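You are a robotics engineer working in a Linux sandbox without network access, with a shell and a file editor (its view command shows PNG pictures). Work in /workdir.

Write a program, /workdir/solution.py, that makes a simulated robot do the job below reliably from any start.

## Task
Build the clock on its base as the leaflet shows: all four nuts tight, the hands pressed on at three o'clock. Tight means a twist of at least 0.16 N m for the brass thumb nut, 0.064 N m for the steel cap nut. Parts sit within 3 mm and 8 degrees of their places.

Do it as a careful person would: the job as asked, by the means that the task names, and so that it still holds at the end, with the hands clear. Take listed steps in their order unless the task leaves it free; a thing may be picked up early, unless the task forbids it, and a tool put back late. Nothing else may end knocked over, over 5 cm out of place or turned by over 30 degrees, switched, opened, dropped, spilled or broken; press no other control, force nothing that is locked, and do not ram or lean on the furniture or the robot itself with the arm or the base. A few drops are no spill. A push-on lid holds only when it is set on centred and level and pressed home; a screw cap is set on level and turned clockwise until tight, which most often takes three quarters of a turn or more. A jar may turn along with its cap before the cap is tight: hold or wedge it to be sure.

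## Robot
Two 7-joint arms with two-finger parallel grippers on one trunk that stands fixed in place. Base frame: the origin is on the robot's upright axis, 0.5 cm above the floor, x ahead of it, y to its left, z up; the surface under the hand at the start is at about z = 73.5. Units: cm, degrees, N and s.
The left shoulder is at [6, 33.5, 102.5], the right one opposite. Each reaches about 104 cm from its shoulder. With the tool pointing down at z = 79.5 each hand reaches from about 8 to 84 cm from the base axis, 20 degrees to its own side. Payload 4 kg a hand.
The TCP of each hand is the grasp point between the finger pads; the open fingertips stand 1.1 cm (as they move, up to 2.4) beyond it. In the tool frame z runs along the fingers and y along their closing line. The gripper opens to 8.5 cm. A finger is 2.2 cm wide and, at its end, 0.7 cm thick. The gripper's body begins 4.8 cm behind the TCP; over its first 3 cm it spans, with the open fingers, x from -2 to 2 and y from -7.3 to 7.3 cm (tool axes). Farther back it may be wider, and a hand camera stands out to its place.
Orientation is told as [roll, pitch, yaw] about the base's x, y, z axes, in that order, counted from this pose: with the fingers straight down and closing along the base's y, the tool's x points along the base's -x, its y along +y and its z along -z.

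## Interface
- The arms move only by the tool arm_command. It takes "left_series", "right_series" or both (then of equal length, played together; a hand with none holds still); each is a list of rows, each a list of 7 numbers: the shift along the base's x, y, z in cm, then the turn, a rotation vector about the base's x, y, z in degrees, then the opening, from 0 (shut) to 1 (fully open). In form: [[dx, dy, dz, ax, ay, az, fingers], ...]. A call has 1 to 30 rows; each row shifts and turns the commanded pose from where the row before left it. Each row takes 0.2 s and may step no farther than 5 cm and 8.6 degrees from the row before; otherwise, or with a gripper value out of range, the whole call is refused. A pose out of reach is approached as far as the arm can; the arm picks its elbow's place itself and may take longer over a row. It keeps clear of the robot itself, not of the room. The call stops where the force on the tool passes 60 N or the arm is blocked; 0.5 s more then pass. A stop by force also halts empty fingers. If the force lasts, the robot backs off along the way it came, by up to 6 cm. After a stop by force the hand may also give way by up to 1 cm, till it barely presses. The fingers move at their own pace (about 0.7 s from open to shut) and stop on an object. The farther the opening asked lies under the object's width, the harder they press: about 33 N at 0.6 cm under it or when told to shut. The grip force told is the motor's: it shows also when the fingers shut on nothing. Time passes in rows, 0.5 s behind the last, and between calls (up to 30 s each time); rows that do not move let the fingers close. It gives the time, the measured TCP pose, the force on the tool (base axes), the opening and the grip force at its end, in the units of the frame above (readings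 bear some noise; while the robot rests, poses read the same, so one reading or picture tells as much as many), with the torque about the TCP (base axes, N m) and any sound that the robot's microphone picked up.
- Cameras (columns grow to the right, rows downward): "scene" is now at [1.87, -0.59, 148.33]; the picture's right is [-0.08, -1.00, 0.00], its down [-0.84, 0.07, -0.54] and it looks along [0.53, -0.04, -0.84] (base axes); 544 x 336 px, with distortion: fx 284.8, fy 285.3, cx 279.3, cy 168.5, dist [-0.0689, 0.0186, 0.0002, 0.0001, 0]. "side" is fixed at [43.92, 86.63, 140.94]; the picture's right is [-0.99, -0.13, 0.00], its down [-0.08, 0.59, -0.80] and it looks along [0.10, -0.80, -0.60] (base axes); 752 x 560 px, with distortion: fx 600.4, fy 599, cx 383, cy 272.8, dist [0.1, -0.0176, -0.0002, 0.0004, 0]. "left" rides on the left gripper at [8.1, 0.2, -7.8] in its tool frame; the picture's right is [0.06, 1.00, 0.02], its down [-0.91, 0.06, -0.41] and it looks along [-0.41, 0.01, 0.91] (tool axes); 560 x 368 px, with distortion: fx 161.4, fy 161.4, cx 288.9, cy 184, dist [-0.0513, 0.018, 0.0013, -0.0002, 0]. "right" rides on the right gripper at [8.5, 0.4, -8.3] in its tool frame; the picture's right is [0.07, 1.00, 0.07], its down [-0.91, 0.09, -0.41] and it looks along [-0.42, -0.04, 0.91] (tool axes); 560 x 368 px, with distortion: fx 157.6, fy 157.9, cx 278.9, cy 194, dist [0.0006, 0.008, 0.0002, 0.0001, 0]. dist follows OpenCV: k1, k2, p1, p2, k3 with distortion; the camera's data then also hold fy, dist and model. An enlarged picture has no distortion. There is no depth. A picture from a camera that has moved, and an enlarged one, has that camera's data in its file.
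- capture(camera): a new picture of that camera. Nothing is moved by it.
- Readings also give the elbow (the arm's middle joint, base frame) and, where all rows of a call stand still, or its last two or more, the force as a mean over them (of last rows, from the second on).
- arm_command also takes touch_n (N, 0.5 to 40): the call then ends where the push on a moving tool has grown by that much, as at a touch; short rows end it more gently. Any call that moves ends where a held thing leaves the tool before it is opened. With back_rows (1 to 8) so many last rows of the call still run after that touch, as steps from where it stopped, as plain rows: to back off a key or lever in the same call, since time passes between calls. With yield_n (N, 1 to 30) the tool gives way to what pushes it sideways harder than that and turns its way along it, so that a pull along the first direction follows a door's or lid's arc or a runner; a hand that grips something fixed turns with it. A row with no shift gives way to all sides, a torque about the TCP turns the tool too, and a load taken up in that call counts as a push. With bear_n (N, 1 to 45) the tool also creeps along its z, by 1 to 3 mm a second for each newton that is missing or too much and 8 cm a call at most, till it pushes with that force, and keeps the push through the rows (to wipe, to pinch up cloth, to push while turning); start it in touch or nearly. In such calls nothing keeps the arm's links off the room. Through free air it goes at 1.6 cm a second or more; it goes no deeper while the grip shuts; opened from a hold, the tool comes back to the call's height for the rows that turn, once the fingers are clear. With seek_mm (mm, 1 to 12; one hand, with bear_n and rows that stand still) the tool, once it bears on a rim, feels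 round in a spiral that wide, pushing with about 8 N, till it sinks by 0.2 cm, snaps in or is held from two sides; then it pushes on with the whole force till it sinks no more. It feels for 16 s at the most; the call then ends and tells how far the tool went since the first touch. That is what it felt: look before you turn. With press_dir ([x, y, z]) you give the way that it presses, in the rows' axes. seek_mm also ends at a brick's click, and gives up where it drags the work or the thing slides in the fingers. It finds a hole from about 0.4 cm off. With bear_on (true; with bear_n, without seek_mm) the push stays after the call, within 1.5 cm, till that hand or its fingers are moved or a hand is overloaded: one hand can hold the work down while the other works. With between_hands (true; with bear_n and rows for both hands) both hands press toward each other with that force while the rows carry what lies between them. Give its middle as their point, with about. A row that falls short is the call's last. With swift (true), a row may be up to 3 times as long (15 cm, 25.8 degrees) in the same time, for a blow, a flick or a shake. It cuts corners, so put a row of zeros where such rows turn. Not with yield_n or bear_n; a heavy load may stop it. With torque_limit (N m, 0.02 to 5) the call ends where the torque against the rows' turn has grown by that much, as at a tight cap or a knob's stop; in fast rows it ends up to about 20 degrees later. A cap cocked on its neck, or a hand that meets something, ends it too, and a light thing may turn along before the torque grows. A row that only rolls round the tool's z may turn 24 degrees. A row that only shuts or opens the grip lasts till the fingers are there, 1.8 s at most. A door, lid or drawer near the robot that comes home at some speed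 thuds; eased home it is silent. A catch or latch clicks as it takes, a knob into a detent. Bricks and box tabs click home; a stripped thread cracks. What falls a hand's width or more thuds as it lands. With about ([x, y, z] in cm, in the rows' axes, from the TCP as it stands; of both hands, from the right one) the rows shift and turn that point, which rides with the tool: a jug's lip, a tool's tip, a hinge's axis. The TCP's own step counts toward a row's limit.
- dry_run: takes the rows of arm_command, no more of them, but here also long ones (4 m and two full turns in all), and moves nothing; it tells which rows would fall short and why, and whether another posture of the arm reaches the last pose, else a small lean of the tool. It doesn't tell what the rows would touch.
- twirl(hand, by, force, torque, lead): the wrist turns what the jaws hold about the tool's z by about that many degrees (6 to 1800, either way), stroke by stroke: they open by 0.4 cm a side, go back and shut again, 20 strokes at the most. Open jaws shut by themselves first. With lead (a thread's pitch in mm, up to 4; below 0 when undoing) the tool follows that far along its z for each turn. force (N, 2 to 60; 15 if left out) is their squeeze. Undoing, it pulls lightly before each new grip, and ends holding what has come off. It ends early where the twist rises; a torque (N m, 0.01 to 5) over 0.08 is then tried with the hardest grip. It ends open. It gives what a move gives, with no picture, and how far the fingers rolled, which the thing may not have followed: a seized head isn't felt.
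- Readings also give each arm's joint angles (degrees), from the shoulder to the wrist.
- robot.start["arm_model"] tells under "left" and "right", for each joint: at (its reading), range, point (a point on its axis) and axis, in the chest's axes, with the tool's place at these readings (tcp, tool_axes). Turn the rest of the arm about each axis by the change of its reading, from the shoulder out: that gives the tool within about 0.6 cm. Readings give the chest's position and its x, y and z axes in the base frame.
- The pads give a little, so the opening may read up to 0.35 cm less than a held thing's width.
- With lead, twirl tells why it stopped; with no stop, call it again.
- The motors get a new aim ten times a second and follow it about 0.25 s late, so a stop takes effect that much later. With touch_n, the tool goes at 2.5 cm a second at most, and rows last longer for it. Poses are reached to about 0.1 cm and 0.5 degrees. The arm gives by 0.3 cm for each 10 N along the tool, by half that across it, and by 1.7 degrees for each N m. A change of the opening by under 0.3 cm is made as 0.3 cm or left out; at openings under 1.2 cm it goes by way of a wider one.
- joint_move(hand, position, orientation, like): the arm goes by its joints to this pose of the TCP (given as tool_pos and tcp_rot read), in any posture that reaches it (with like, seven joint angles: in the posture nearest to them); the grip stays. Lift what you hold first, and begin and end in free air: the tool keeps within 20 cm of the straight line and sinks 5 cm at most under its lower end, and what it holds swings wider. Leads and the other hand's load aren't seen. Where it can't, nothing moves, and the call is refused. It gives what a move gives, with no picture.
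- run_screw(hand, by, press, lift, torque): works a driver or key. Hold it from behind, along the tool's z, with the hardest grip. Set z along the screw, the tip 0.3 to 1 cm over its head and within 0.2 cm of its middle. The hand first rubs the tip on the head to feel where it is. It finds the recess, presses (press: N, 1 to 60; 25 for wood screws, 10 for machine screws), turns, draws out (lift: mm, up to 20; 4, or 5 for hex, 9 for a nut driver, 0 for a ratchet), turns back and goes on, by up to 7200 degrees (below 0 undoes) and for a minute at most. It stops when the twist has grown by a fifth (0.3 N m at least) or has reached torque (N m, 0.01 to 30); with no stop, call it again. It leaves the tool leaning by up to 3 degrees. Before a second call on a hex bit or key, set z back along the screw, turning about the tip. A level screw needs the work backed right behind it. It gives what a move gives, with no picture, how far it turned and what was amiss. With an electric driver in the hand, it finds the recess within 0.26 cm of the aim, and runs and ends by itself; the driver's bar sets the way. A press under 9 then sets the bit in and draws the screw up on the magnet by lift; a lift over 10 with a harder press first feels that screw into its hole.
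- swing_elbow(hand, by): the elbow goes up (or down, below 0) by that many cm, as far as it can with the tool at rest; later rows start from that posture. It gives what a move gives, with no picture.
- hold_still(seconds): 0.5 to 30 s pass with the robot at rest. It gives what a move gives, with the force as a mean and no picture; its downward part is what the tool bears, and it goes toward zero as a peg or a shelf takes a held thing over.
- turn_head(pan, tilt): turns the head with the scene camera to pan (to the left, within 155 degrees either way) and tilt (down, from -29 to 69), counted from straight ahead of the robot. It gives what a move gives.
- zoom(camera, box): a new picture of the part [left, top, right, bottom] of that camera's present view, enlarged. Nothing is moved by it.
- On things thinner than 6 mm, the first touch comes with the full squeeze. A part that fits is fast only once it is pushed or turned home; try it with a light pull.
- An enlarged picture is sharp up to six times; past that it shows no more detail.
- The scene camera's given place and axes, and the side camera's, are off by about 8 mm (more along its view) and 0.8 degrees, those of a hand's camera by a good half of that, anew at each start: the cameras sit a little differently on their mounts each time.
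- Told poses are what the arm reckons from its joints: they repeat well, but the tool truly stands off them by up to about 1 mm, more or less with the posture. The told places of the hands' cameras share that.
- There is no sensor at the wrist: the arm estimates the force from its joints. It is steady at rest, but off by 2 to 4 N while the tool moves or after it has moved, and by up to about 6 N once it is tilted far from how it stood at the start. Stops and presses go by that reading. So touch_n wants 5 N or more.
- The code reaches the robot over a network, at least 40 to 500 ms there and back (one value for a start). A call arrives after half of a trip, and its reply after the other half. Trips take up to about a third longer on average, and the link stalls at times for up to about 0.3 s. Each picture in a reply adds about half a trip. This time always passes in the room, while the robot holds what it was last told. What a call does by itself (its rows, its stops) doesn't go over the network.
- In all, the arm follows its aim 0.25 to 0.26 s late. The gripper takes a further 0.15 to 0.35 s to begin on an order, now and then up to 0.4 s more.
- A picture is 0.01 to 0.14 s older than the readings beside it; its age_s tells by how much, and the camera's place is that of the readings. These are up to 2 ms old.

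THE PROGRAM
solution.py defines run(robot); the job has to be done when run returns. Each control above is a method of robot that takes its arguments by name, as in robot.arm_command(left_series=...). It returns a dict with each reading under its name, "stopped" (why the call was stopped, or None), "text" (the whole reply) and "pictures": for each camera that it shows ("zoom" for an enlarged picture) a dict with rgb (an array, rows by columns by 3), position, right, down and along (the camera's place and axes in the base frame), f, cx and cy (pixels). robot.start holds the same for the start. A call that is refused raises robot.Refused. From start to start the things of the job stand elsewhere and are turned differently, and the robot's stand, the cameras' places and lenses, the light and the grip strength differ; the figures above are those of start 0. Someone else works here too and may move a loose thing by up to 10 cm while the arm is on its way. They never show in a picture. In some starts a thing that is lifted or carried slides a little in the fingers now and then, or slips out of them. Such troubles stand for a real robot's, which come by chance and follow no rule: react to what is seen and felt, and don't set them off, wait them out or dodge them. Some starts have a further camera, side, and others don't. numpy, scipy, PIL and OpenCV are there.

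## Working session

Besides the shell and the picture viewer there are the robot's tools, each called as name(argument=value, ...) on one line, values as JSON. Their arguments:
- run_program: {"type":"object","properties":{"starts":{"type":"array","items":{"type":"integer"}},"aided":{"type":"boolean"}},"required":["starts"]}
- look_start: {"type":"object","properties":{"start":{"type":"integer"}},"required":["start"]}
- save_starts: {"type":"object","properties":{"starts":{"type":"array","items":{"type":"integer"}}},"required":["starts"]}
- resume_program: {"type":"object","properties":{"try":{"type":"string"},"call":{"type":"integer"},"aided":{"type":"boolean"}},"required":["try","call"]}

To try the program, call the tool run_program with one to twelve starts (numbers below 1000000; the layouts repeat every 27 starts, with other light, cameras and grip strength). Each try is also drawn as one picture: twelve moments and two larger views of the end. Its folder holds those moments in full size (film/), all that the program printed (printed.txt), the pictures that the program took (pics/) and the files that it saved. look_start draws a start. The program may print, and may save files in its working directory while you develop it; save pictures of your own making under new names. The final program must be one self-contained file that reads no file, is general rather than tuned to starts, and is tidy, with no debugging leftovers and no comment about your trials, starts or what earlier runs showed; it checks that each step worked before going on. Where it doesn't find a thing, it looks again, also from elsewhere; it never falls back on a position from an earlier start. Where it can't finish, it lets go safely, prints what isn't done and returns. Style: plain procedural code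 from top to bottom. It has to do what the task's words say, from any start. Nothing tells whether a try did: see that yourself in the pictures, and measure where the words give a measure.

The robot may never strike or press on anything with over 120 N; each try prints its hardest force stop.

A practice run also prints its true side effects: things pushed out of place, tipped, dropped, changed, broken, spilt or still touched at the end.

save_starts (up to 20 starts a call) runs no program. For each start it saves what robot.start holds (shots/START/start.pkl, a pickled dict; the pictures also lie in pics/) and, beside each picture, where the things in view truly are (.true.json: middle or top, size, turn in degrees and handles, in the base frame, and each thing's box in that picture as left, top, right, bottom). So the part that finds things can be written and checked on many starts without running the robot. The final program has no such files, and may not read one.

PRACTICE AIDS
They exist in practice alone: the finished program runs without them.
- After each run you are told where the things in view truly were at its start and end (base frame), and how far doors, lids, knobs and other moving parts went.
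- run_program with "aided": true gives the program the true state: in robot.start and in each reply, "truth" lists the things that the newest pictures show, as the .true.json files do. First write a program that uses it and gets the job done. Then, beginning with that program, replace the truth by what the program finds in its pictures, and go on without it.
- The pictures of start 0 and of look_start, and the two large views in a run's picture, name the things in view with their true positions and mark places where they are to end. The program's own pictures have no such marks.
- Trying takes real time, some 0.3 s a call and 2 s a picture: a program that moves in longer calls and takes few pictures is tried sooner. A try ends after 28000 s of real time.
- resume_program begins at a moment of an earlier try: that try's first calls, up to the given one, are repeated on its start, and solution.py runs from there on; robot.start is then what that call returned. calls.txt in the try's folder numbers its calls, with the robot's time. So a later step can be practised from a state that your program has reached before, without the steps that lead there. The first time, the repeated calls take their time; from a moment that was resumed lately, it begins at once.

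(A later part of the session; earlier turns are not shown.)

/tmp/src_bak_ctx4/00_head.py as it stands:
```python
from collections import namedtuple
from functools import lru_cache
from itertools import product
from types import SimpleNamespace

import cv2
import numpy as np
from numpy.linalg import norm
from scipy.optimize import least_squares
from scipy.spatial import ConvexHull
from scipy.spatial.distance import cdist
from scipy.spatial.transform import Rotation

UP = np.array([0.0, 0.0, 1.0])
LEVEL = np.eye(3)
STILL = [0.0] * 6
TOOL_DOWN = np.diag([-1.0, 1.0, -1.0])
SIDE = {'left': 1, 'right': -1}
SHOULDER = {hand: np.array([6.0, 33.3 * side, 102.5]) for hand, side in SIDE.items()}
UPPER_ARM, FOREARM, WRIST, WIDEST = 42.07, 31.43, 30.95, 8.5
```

```bash
cd /workdir && wc -l src/*.py && cat src/00_head.py src/05_geometry.py src/07_kit.py
```

```text
   26 src/00_head.py
   78 src/05_geometry.py
  190 src/07_kit.py
  114 src/10_motion.py
  143 src/15_room.py
  312 src/20_vision.py
  136 src/30_base.py
  179 src/40_survey.py
  162 src/45_planning.py
  289 src/50_handling.py
   91 src/60_nuts.py
   42 src/70_anchor.py
  100 src/90_run.py
 1862 total
from collections import namedtuple
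from contextlib import suppress
from functools import lru_cache
from itertools import combinations, product
from types import SimpleNamespace

import cv2
import numpy as np
from numpy.linalg import norm
from scipy.ndimage import maximum_filter1d
from scipy.optimize import least_squares
from scipy.spatial import ConvexHull
from scipy.spatial.distance import cdist
from scipy.spatial.transform import Rotation

UP = np.array([0.0, 0.0, 1.0])
LEVEL = np.eye(3)
STILL = [0.0] * 6
NO_LOAD = np.zeros((1, 3))
TOOL_DOWN = np.diag([-1.0, 1.0, -1.0])
SIDE = {'left': 1, 'right': -1}
SHOULDER = {hand: np.array([6.0, 33.3 * side, 102.5]) for hand, side in SIDE.items()}
HEADS = ((0, 52), (30, 50), (-30, 50))
UPPER_ARM, FOREARM, WRIST, WIDEST = 42.07, 31.43, 30.95, 8.5


# ---------------------------------------------------------------- geometry

def about_z(deg):
    c, s = np.cos(np.radians(deg)), np.sin(np.radians(deg))
    return np.array([[c, -s, 0], [s, c, 0], [0, 0, 1.0]])


def rodrigues(vector):
    return cv2.Rodrigues(np.asarray(vector, float))[0]


def wrap(deg):
    return (deg + 180) % 360 - 180


def bearing(vector):
    return np.degrees(np.arctan2(vector[1], vector[0]))


def lean_of(axes):
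    return np.degrees(np.arccos(np.clip(axes[2, 2], -1, 1)))


def chain(first, second):
    """A pose is (position, axes as columns); this gives `second`, told in the frame `first`, in the outer frame."""
    return first[0] + first[1] @ second[0], first[1] @ second[1]


def inverse(pose):
    return -pose[1].T @ pose[0], pose[1].T


def shifted(pose, shift):
    return pose[0] + shift, pose[1]


def turned(pose, deg):
    return pose[0], about_z(deg) @ pose[1]


def upright(pose):
    return pose[0], about_z(bearing(pose[1][:, 0]))


def placed(pose, points):
    return np.asarray(points, float) @ pose[1].T + pose[0]


def circle(radius, z, count=24, middle=(0, 0)):
    """Points on a level circle, each followed by its tangent."""
    a = (np.arange(count) + 0.5) * 2 * np.pi / count
    return np.column_stack([middle[0] + radius * np.cos(a), middle[1] + radius * np.sin(a), np.full(count, z),
                            -np.sin(a), np.cos(a), np.zeros(count)])


def line(a, b, count):
    a, b = np.array(a, float), np.array(b, float)
    along = (np.arange(count)[:, None] + 0.5) / count
    return np.hstack([a + (b - a) * along, np.tile((b - a) / norm(b - a), (count, 1))])


def mirrored(corners, z, step):
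    """Points on a level polyline and on its mirror image across the x axis."""
    half = np.vstack([line((*a, z), (*b, z), max(1, round(norm(np.subtract(a, b)) / step)))
                      for a, b in zip(corners, corners[1:])])
    return np.vstack([half, half * [1, -1, 1, 1, -1, 1]])


def rectangle(x, y, z, step):
    return mirrored([(x, 0), (x, y), (-x, y), (-x, 0)], z, step)


def grid(middle, half_x, half_y, step):
    """Level points round a middle, as rows by columns by 3."""
    x, y = np.meshgrid(*[np.arange(-half, half + 1e-6, step) for half in (half_x, half_y)], indexing='ij')
    return np.stack([x, y, 0 * x], -1) + middle


# ---------------------------------------------------------------- the kit (cm)

COLOURS = ['brass', 'copper', 'steel', 'black', 'hole', 'pale', 'not_brass', 'not_black', 'not_pale']
BORE = 0.335


def shape(edges, drums=(), turns=(0,), **patches):
    """What a thing looks like: sharp edges, cylinders along z (x, y, radius, bottom, top) and coloured points.

    `turns` are the directions to try when looking for it; the first colour is its main one."""
    return SimpleNamespace(edges=np.vstack(edges), drums=np.array(drums, float).reshape(-1, 5),
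                           stances=[(np.zeros(3), about_z(turn)) for turn in turns],
                           patches=[(8 + COLOURS.index(name), np.vstack(points)[:, :3])
                                    for name, points in patches.items()])


def fallen_shape(kind, leans, step, edges, drums=(), axis=(0, 1, 0)):
    """A part's shape with its underside added, to be tried in all directions at each lean that it can rest at."""
    top = SHAPES[kind]
    form = shape([top.edges, *edges], [*top.drums, *drums], ())
    form.patches = top.patches[:1]
    for lean in leans:
        for turn in range(0, 360, step) if lean % 180 or len(top.stances) > 1 else [0]:
            axes = about_z(turn) @ rodrigues(np.radians(lean) * np.array(axis))
            form.stances.append((-UP * (form.edges[:, :3] @ axes[2]).min(), axes))
    return form


def fallen_wheel(kind, leans, level, inner):
    edges = [circle(BORE, 0, 32), circle(inner, level - 0.3, 64), circle(inner + 0.38, level - 0.3, 23)]
    return fallen_shape(kind, leans, 12, edges, [(0, 0, 0.62, 0, level), (0, 0, inner + 0.38, level - 0.3, level)])


def fallen_hand(kind):
    return fallen_shape(kind, (0, 90, -90, 180), 4, [circle(BORE, 0), circle(0.75, 0, 32)], axis=(1, 0, 0))


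def wheel_shape(height, level, inner, metal):
    edges = [circle(BORE, height, 32), circle(0.62, height - 0.06, 32), circle(0.78, level + 0.13, 16),
             circle(inner, level, 64), circle(inner + 0.38, level, 23)]
    return shape(edges, [(0, 0, 0.62, level + 0.13, height - 0.06)], **{metal: [circle(inner + 0.18, level)]},
                 hole=[circle(0.1, height, 4)])


def hand_shape(neck, wide, half_width, tip):
    blade = [(0.8, 0.22), (neck, 0.15), (wide, half_width), (tip, 0)]
    inside = [circle(0.55, 0.9, 8), line((0.8, 0, 0.1), (tip - 0.4, 0, 0.1), 16),
              circle(0.6 * half_width, 0.1, 6, (wide + 0.1, 0))]
    beside = [(1.8, 0.6), (neck, 0.55), (wide, half_width + 0.35), (tip + 0.6, 0.05)]
    return shape([circle(BORE, 0.9), circle(0.75, 0.85, 32), mirrored(blade, 0.15, 0.15)], [(0, 0, 0.75, 0, 0.85)],
                 range(0, 360, 4), black=inside, not_black=[mirrored(beside, 0.1, 0.3)])


def leaflet_border(inset):
    """The A3 leaflet stands on its long edge and leans back along x."""
    border = rectangle(14.85 - inset, 21 - inset, 0, 1.5) + [14.85, 0, 0, 0, 0, 0]
    return (border.reshape(-1, 3) @ rodrigues([0, np.radians(62), 0])).reshape(-1, 6)


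# Pins of the base: x, y, tip, shoulder, radius under the shoulder. x points to three o'clock, y to twelve.
PINS = {
    'centre': (0, 0, 12.55, 2.45, 0.45), 'barrel': (-4.45, 0, 5.3, 2.4, 0.45), 'third': (3.64, 0, 7.5, 4.4, 0.45),
    'escape': (6.9, 0, 7.5, 4.95, 0.45), 'anchor': (9.9, 0, 7.5, 5.85, 0.45), 'bell': (-10.5, 5.0, 8.2, 6.3, 0.58),
    'three': (11.8, 0, 9.5, 7.55, 0.58), 'nine': (-11.8, 0, 9.5, 7.55, 0.58),
    'one': (3.3, 5.7, 8.87, 7.9, 0.47), 'five': (3.3, -5.7, 8.87, 7.9, 0.47),
    'seven': (-3.3, -5.7, 8.87, 7.9, 0.47), 'eleven': (-3.3, 5.7, 8.87, 7.9, 0.47),
}
PLATE = 2.25
PITCH = 0.1
HANDS = ('hour hand', 'minute hand')
POINTERS = ('anchor', *HANDS)
LOOK_ALIKES = (HANDS, ('centre wheel', 'third wheel', 'escape wheel'))
THREAD = 0.6
TWIST = {'thumb nut': 0.16, 'cap nut': 0.064}
ANCHOR_ARM = [(-0.15, 0.66), (0.21, 2.34), (1.3, 2.32), (1.54, 1.86), (0.59, 1.9), (0.41, 0.52)]

# Each shape has its origin at the foot of its axis.
SHAPES = {
    'base': shape([rectangle(13.3, 7.55, PLATE, 0.6)],
                  [(x, y, r, PLATE, shoulder) for x, y, _, shoulder, r in PINS.values() if shoulder > 3],
                  range(0, 180, 4), brass=[rectangle(12.6, 6.9, PLATE, 2), rectangle(8, 3, PLATE, 3)],
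                  not_brass=[rectangle(14, 8.2, 2, 2)]),
    'leaflet': shape([leaflet_border(0)], (), range(-40, 41, 2), pale=[leaflet_border(0.4)],
                     not_pale=[leaflet_border(-1.5)]),
    'pin': shape([circle(0.19, 0), circle(0.295, -0.11)], [(0, 0, 0.295, -0.7, -0.11)]),
    'barrel': shape([circle(BORE, 2, 48), circle(2.27, 2), circle(2.39, 2), circle(2.63, 2, 32),
                     circle(2.71, 1.92, 32), circle(3.55, 0.35, 29), circle(3.85, 0.3, 29)],
                    [(0, 0, 2.71, 0.35, 1.92)], brass=[circle(1.2, 2), circle(2, 2)], hole=[circle(0.1, 2, 4)]),
    'centre wheel': wheel_shape(4.0, 2.6, 2.38, 'brass'),
    'third wheel': wheel_shape(2.6, 1.24, 1.97, 'copper'),
    'escape wheel': wheel_shape(2.4, 1.21, 1.29, 'steel'),
    'anchor': shape([circle(BORE, 1.5), circle(0.65, 1.45, 32), mirrored(ANCHOR_ARM, 0.3, 0.12)],
                    [(0, 0, 0.65, 0, 1.45)], range(0, 360, 6),
                    black=[circle(0.45, 1.4, 6), mirrored([(0, 0.6), (0.3, 2.1), (1.3, 2.1)], 0.2, 0.25)],
                    not_black=[mirrored([(1.1, 0.9), (1.1, 1.4)], 0.2, 0.2),
                               mirrored([(-0.6, 1.2), (-0.2, 2.8), (1.6, 2.8)], 0.2, 0.4)]),
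    'anchor arms': shape([mirrored([(0, 1.36), *ANCHOR_ARM[1:5], (0.52, 1.36)], 0.3, 0.12)],
                         black=[mirrored([(0.3, 1.5), (0.4, 2.1), (1.3, 2.1)], 0.3, 0.25)]),
    'bell': shape([circle(0.35, 2.1, 48), circle(2.1, 1.55, 32), circle(2.4, 0.75, 32)], [(0, 0, 2.4, 0, 0.75)],
                  steel=[circle(0.7, 2.05, 8), circle(1.3, 1.8, 12)], hole=[circle(0.1, 2.1, 4)]),
    'bridge': shape([rectangle(13.1, 1.1, 0.5, 0.5)] + [circle(BORE, 0.5, 24, (x, 0)) for x in (-11.8, 0, 11.8)],
                    (), range(0, 180, 2), brass=[rectangle(12.7, 0.65, 0.5, 1.5)],
                    not_brass=[rectangle(13.9, 1.9, 0.3, 1.5)]),
    'thumb nut': shape([circle(BORE, 1.1), circle(1.1, 1.1, 48)], [(0, 0, 1.1, 0, 1.1)],
                       brass=[circle(0.75, 1.1, 12)], not_brass=[circle(1.55, 0.5)], hole=[circle(0.1, 1.1, 4)]),
    'hour wheel': shape([circle(BORE, 1.6, 32), circle(0.7, 1.6), circle(0.75, 1.55), circle(1.56, 0.3, 47)],
                        [(0, 0, 0.75, 0.3, 1.55)], brass=[circle(1.25, 0.3)], hole=[circle(0.1, 1.6, 4)]),
    'dial': shape([circle(7.82, 1.5, 96), circle(5.33, 1.5, 72)], pale=[circle(5.7, 1.5), circle(7.4, 1.5)],
                  not_pale=[circle(4.4, 1.5), circle(8.7, 1.5)]),
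    'hour hand': hand_shape(3.1, 3.7, 0.62, 5.05),
    'minute hand': hand_shape(4.5, 5.35, 0.38, 7.15),
    'cap nut': shape([circle(0.65, 1.4, 40), circle(0.9, 1.11, 32)], [(0, 0, 0.9, 0, 1.11)],
                     steel=[circle(0.1, 1.4, 4), circle(0.4, 1.4, 6)]),
}
FALLEN = {
    'barrel': fallen_shape('barrel', (0, 14, 180), 30, [circle(BORE, 0, 48), circle(3.55, 0, 59), circle(3.85, 0, 59)],
                           [(0, 0, 3.55, 0, 0.3)]),
    'centre wheel': fallen_wheel('centre wheel', (0, 25, 46, 148), 2.6, 2.38),
    'third wheel': fallen_wheel('third wheel', (0, 29, 143), 1.24, 1.97),
    'escape wheel': fallen_wheel('escape wheel', (0, 37, 135), 1.21, 1.29),
    'anchor': fallen_shape('anchor', (0, -90, 127, 180), 8, [circle(BORE, 0), mirrored(ANCHOR_ARM, 0, 0.12)]),
    'bell': fallen_shape('bell', (0, 20, 110, 180), 20, [circle(2.4, 0, 48), circle(2.15, 0, 48)],
                         [(0, 0, 2.1, 0.75, 1.55)]),
    'bridge': fallen_shape('bridge', (0, 4, 9), 2, []),
    'thumb nut': fallen_shape('thumb nut', (0, 90), 12, [circle(BORE, 0), circle(1.1, 0, 48)]),
    'hour wheel': fallen_shape('hour wheel', (0, 125, 180), 15, [circle(BORE, 0, 32), circle(1.56, 0, 47)],
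                               [(0, 0, 1.56, 0, 0.3)]),
    'dial': fallen_shape('dial', (0, 6, 12), 45, [circle(0.5, 0, 1)]),
    'hour hand': fallen_hand('hour hand'),
    'minute hand': fallen_hand('minute hand'),
    'cap nut': fallen_shape('cap nut', (0, 90, 180), 12, [circle(BORE, 0), circle(0.85, 0.03, 40)]),
}
SMALL_PARTS = ['barrel', 'centre wheel', 'third wheel', 'hour wheel', 'minute hand', 'hour hand', 'anchor',
               'thumb nut', 'escape wheel', 'bell', 'cap nut']

# A part's height, its width where it is gripped, and how far the fingers reach down from its top.
GRIPS = {
    'barrel': (2.0, 5.45, 1.3), 'centre wheel': (4.0, 1.25, 1.0), 'third wheel': (2.6, 1.25, 1.0),
    'escape wheel': (2.4, 1.25, 0.95), 'anchor': (1.5, 1.25, 1.0), 'bell': (2.1, 4.8, 1.9), 'bridge': (0.5, 2.2, 0.75),
    'thumb nut': (1.1, 2.2, 0.85), 'hour wheel': (1.6, 1.5, 1.05), 'dial': (1.5, 2.5, 0.9),
    'hour hand': (0.9, 1.45, 0.62), 'minute hand': (0.9, 1.45, 0.62), 'cap nut': (1.4, 1.8, 1.1),
}

# The point by which a fallen part is gripped in order to right it, and its width there.
SIDE_GRIPS = {
    'barrel': ((0, 0, 0.17), 7.3), 'centre wheel': ((0, 0, 2.45), 5.65), 'third wheel': ((0, 0, 1.1), 4.85),
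    'escape wheel': ((0, 0, 1.06), 3.45), 'anchor': ((0.7, 0, 0.15), 4.68), 'bell': ((0, 0, 0.5), 4.8),
    'thumb nut': ((0, 0, 0.55), 2.2), 'hour wheel': ((0, 0, 0.15), 3.25), 'hour hand': ((0, 0, 0.62), 1.45),
    'minute hand': ((0, 0, 0.62), 1.45), 'cap nut': ((0, 0, 0.6), 1.8),
}

# Parts that have to be held sideways on, and by how much their bores let them lean for the sake of the arm's reach.
LEANS = {'anchor': (0, 4, -4, 8, -8), 'bridge': (0, 3, -3, 5.5, -5.5)}

# The leaflet's steps: the part, its pin and direction, the height of its foot when it is home and when it meets
# the pin, and how far it may slide home by itself.
Step = namedtuple('Step', 'kind pin direction home entry fall')
STEPS = [
    Step('barrel', 'barrel', 0, 2.35, 5.3, 2.1), Step('centre wheel', 'centre', 0, 2.43, 12.55, 2.1),
    Step('third wheel', 'third', 0, 4.43, 7.5, 2.1), Step('escape wheel', 'escape', 0, 4.95, 7.5, 1.4),
    Step('anchor', 'anchor', 180, 5.85, 7.5, 0.7), Step('bell', 'bell', 0, 4.4, 6.3, 1.4),
    Step('bridge', 'centre', 0, 7.57, 12.55, 0.7), Step('thumb nut', 'three', 0, 8.07, 9.5, 0),
    Step('thumb nut', 'nine', 0, 8.07, 9.5, 0), Step('thumb nut', 'bell', 0, 6.5, 8.2, 0),
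    Step('hour wheel', 'centre', 0, 8.07, 12.55, 2.1), Step('dial', 'centre', 0, 7.9, 8.95, 0),
    Step('hour hand', 'centre', 0, 9.75, 12.55, 0), Step('minute hand', 'centre', 90, 10.65, 12.55, 0),
    Step('cap nut', 'centre', 0, 11.55, 12.55, 0),
]


def form_of(kind, pose):
    return SHAPES[kind] if lean_of(pose[1]) < 15 else FALLEN[kind]


def steadied(kind, pose, axes, limit):
    """The pose without its lean from these axes, if that is too small to trust. The bridge's roll hardly shows."""
    local = axes.T @ pose[1]
    lean = np.degrees(norm(local[2, :2] * [1, 0.12 if kind == 'bridge' else 1]))
    if local[2, 2] < 0 or lean > (1.2 if kind in ('bridge', 'dial') else limit):
        return pose
    return pose[0], axes @ about_z(bearing(local[:, 0]))


def middle_of(kind, pose):
    return placed(pose, FALLEN[kind].edges[:, :3].mean(0))


class GiveUp(Exception):
    """The job cannot go on."""
```

```bash
cd /workdir && cat src/10_motion.py src/15_room.py
```

```text
# ---------------------------------------------------------------- arms

def tool_axes(heading, tilt, roll=0.0):
    """Tool axes as columns: the camera's side faces `heading`, and the fingers lean that way by `tilt`."""
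    lean = rodrigues([0, -np.radians(tilt), 0]) @ rodrigues([np.radians(roll), 0, 0])
    return about_z(heading) @ lean @ np.diag([1.0, -1, -1])


def azimuth(hand, p):
    return bearing(np.asarray(p)[:2] - SHOULDER[hand][:2])


def tool_angles(hand, p, axes):
    """Heading, tilt and roll, with the heading counted on the side that the wrist can turn through."""
    heading, pitch, roll = Rotation.from_matrix(axes @ np.diag([1.0, -1, -1])).as_euler('ZYX', degrees=True)
    ahead = azimuth(hand, p - WRIST * axes[:, 2])
    return np.array([ahead + wrap(heading - ahead), -pitch, roll])


def posture(hand, p, axes):
    """Elbow-up joint angles for a tool pose, and the wrist's distance from the shoulder."""
    z = axes[:, 2]
    wrist = p - WRIST * z - SHOULDER[hand]
    span = norm(wrist)
    d = np.clip(span, UPPER_ARM - FOREARM + 0.1, UPPER_ARM + FOREARM - 0.01)
    turn = np.arctan2(wrist[1], wrist[0])
    rise = np.arcsin(wrist[2] / span) + np.arccos((UPPER_ARM ** 2 + d * d - FOREARM ** 2) / (2 * UPPER_ARM * d))
    bend = np.arccos((d * d - UPPER_ARM ** 2 - FOREARM ** 2) / (2 * UPPER_ARM * FOREARM))
    plane = about_z(np.degrees(turn)) @ rodrigues([0, np.pi / 2 - rise + bend, 0])
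    m = plane.T @ axes @ np.diag([-1.0, -1, 1])
    side = SIDE[hand]
    joints = [-side * turn, np.pi / 2 - rise, 0, bend, side * np.arctan2(m[1, 2], m[0, 2]),
              np.arccos(np.clip(m[2, 2], -1, 1)), side * np.arctan2(m[2, 1], -m[2, 0])]
    return np.degrees(joints), span


def strain(hand, p, axes):
    """How awkward a tool pose is for the arm; infinite where it is out of reach."""
    q, span = posture(hand, p, axes)
    if not 29 < span < 72.6 or not 14 < q[5] < 112 or abs(q[4]) > 125 or abs(q[6]) > 165 or abs(q[0]) > 120:
        return np.inf
    over = [(span - 69) / 4, (38 - span) / 8, (28 - q[5]) / 12, (abs(q[4]) - 80) / 40, (abs(q[6]) - 100) / 60]
    return sum(max(0.0, x) ** 2 for x in over)


def tool(job, hand):
    turn = Rotation.from_euler('xyz', job.reading[hand + '_tcp_rot'], degrees=True).as_matrix()
    return np.array(job.reading[hand + '_tool_pos'], float), turn @ TOOL_DOWN


def send(job, hand, steps, **options):
    """Plays rows of shifts and turns at the present opening; tells why they stopped, if they did."""
    rows = [[float(x) for x in step] + [float(job.opening[hand] / WIDEST)] for step in steps]
    for first in range(0, len(rows), 30):
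        job.reading = job.robot.arm_command(**{hand + '_series': rows[first:first + 30]}, **options)
        job.heard += ''.join(row for row in job.reading['text'].splitlines() if row.startswith('heard'))
        if job.reading['stopped'] or 'out of reach' in job.reading['text']:
            return job.reading['stopped'] or 'out of reach'
    return None


def grip(job, hand, opening):
    job.opening[hand] = min(opening, WIDEST)
    send(job, hand, [STILL])
    return job.reading[hand + '_opening']


def path(hand, start, goal, pace=4.5):
    """Tool poses, a row apart, from one pose to another; the wrist goes straight, but in an arc round the shoulder."""
    first, last = tool_angles(hand, *start), tool_angles(hand, *goal)
    wrists = np.array([(p - WRIST * axes[:, 2] - SHOULDER[hand])[:2] for p, axes in (start, goal)])

    def at(part):
        axes, shares = tool_axes(*(first + part * (last - first))), np.array([1 - part, part])
        wrist = shares @ wrists
        wrist *= max(1.0, min(46, shares @ norm(wrists, axis=1)) / norm(wrist))
        return np.append((SHOULDER[hand] + WRIST * axes[:, 2])[:2] + wrist, shares @ [start[0][2], goal[0][2]]), axes

    length = 10 * norm(np.diff([at(part)[0] for part in np.linspace(0, 1, 11)], axis=0), axis=1).max()
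    count = int(max(length / pace, norm(last - first) / 8)) + 1
    return [at(k / count) for k in range(1, count + 1)]


def rows_through(poses):
    return [[*(b[0] - a[0]), *Rotation.from_matrix(b[1] @ a[1].T).as_rotvec(degrees=True)]
            for a, b in zip(poses, poses[1:])]


def move(job, hand, *goals, pace=4.5, **options):
    poses = [tool(job, hand)]
    for goal in goals:
        poses += path(hand, poses[-1], goal, pace)
    return send(job, hand, rows_through(poses) + [STILL], **options)


def shift_by(job, hand, shift, pace=1.5, **options):
    count = int(norm(shift) / pace) + 1
    return send(job, hand, [[*(shift / count), 0, 0, 0]] * count + [STILL], **options)


def joint_move(job, hand, p, axes):
    """Goes by the joints to a pose, elbow up; tells whether there was a way."""
    turn = Rotation.from_matrix(axes @ TOOL_DOWN).as_euler('xyz', degrees=True)
    with suppress(job.robot.Refused):
        job.reading = job.robot.joint_move(hand=hand, position=p.tolist(), orientation=turn.tolist(),
                                           like=posture(hand, p, axes)[0].tolist())
        return True
    return False


def park_pose(hand):
    return SHOULDER[hand] + about_z(72 * SIDE[hand]) @ [44, 0, 4], tool_axes(50 * SIDE[hand], 0)


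# ---------------------------------------------------------------- keeping clear

def fingertip(opening):
    """How far the fingertips stand beyond the TCP."""
    return np.sqrt(5.715 ** 2 - (opening / 2 - 0.55) ** 2) - 3.265


@lru_cache
def gripper_solids(opening):
    """Corners of convex solids that cover the gripper's +y half: pad, two links, palm, body and camera."""
    gap, tip = opening / 2 - 0.05, fingertip(opening) + 0.05
    sections = [
        (-1.15, 1.15, [(gap, tip), (gap + 0.8, tip), (gap + 1.45, tip - 0.6), (gap + 1.45, tip - 4), (gap, tip - 4)]),
        (-1.8, 1.8, [(gap, tip - 3.6), (gap + 3.1, tip - 4.4), (6.5 + gap / 3.5, -6.5 - gap / 2), (gap, tip - 5.2)]),
        (-2, 2, [(gap, tip - 4.3), (gap + 1.4, tip - 4.3), (2, -7.5), (0.6, -7.5)]),
        (-2, 2, [(-1, -4.8), (2.2, -4.8), (4.2, -8), (-1, -8)]),
        (-5.5, 4, [(-4, -8), (4.2, -8), (4.2, -WRIST), (-4, -WRIST)]),
        (4, 10.5, [(-4, -7.5), (4.5, -7.5), (4.5, -14), (-4, -14)])]
    return [np.array([(x, y, z) for y, z in corners for x in ends]) for *ends, corners in sections]


CAUTION = (1, 2, 2, 2, 4, 4)


@lru_cache
def gripper_faces(opening):
    """The planes of these solids, scaled so that those farther from the fingertips ask for more room."""
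    return [np.unique(ConvexHull(corners).equations.round(4), axis=0) / scale
            for corners, scale in zip(gripper_solids(opening), CAUTION)]


def room(points, pose, opening):
    """How far the gripper at this pose keeps from the points."""
    local = placed(inverse(pose), points)
    local[:, 1] = abs(local[:, 1])
    local = local[(local[:, 1] < 10) & (abs(local[:, 0] - 2.5) < 12)]
    return min((faces[:, :3] @ local.T + faces[:, 3:]).max(0).min(initial=1.0) for faces in gripper_faces(opening))


def headroom(pose, opening, level):
    """How far the gripper at this pose keeps above a level."""
    slope = pose[1][2] * [1, 0, 1] - abs(pose[1][2]) * [0, 1, 0]
    return min(((corners @ slope).min() + pose[0][2] - level) / scale
               for corners, scale in zip(gripper_solids(opening), CAUTION))


def crowding(gap):
    return np.inf if gap < 0.08 else 4 * max(0.0, 0.6 - gap) ** 2


def bulk(kind, pose):
    form = FALLEN.get(kind, SHAPES[kind])
    return placed(pose, np.vstack([form.edges[::2, :3], form.patches[0][1]]))


def obstacles(job, without=None):
    """Points on the leaflet, the clock as built so far and the loose parts."""
    clock = [circle(r if z <= shoulder else 0.3, z, 6, (x, y))[:, :3] for x, y, tip, shoulder, r in PINS.values()
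             for z in (shoulder - 1.5, *np.linspace(shoulder, tip, int(tip - shoulder) + 2))]
    clock += [grid(PLATE * UP, 14.5, 8.75, 1.25).reshape(-1, 3)] + [bulk(*fitted) for fitted in job.fitted]
    loose = [bulk(part.kind, part.pose) for part in job.loose if part is not without]
    return np.vstack([job.leaflet, placed(job.base, np.vstack(clock))] + loose)


def aloft(job, pose, load=NO_LOAD):
    """The tool pose raised until the fingers and their load (points in the tool's axes) pass over the clock."""
    hang = max(2.7, -(load @ pose[1][2]).min())
    return shifted(pose, UP * max(0.0, job.base[0][2] + 14.2 + hang - pose[0][2]))


def drawn_in(hand, pose, by):
    away = (pose[0] - SHOULDER[hand]) * [1, 1, 0]
    return shifted(pose, -away / norm(away) * np.clip(norm(away) - 42, 0, by))


def route_trouble(job, hand, stations, load):
    """Above zero where the way through these poses is out of reach or comes near the leaflet."""
    trouble = 0.0
    for pose in (pose for a, b in zip(stations, stations[1:]) for pose in path(hand, a, b, 3)):
        gap = min(room(job.leaflet, pose, WIDEST), cdist(placed(pose, load), job.leaflet).min(initial=9) / 6)
        trouble += max(0.0, 0.6 - gap) + 0.3 * np.isinf(strain(hand, *pose))
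    return trouble


def lowest_pass(job, pose, load, around):
    """The least height at which the laden tool passes well over what lies under this pose."""
    while True:
        lower_pose = shifted(pose, -UP)
        points = placed(lower_pose, load)
        near = around[abs(around - points.mean(0)).max(1) < 16]
        gap = min(cdist(points, near).min(initial=9), points[:, 2].min() - job.base[0][2])
        if gap < 2.4 or room(near, lower_pose, 5.5) < 1:
            return pose[0][2]
        pose = lower_pose


def kept_low(job, hand, route, load, goal):
    """The route lowered so that the load stays near the table and rises only for what is in its way."""
    around = np.vstack([obstacles(job, job.way.part), job.clutter[::3] + 2 * UP])
    poses = [route[0]] + [pose for a, b in zip(route, route[1:]) for pose in path(hand, a, b, 2)]
    heights = maximum_filter1d([lowest_pass(job, pose, load, around) for pose in poses], 5)
    heights = np.maximum(heights, min(tool(job, hand)[0][2], goal[0][2]))
    return [(np.append(p[:2], z), axes)
            for (p, axes), z in zip(poses + poses[-1:], [*heights, max(heights[-1], goal[0][2])])]


def straighten(job, hand, load=NO_LOAD):
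    """Takes the arm to its parking place in the usual posture, from which it strays as it works."""
    for goal in (aloft(job, tool(job, hand), load), *(turned(park_pose(hand), deg) for deg in (0, 60, -60))):
        move(job, hand, goal)
        if joint_move(job, hand, *park_pose(hand)):
            return


def route_to(job, hand, goal, load):
    start, end = aloft(job, tool(job, hand), load), aloft(job, goal, load)
    routes = [[start, end]] + [[start, *(shifted(drawn_in(hand, pose, by), UP * rise) for pose in (start, end)), end]
                               for rise in (0, 14) for by in (8, 16, 26, 40)]
    if route_trouble(job, hand, routes[0], load) > 0:
        routes.sort(key=lambda route: route_trouble(job, hand, route, load))
    return routes[0] if load is NO_LOAD else kept_low(job, hand, routes[0], load, goal)


def travel(job, hand, goal, load=NO_LOAD):
    """Takes the tool up, and over to above the goal; the other hand makes way first. A load goes low and gently."""
    if job.at_work not in (None, hand):
        park(job)
    job.at_work, pace = hand, 4.5 if load is NO_LOAD else 2.1
    stopped = move(job, hand, *route_to(job, hand, goal, load), pace=pace)
    if stopped == 'out of reach' and strain(hand, *aloft(job, goal, load)) < np.inf:
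        straighten(job, hand, load)
        move(job, hand, *route_to(job, hand, goal, load), pace=pace)


def park(job):
    hand = job.at_work
    if hand:
        travel(job, hand, park_pose(hand))
        if abs(job.reading[hand + '_joint angles'] - posture(hand, *park_pose(hand))[0]).max() > 30:
            straighten(job, hand)
        job.at_work = None
```

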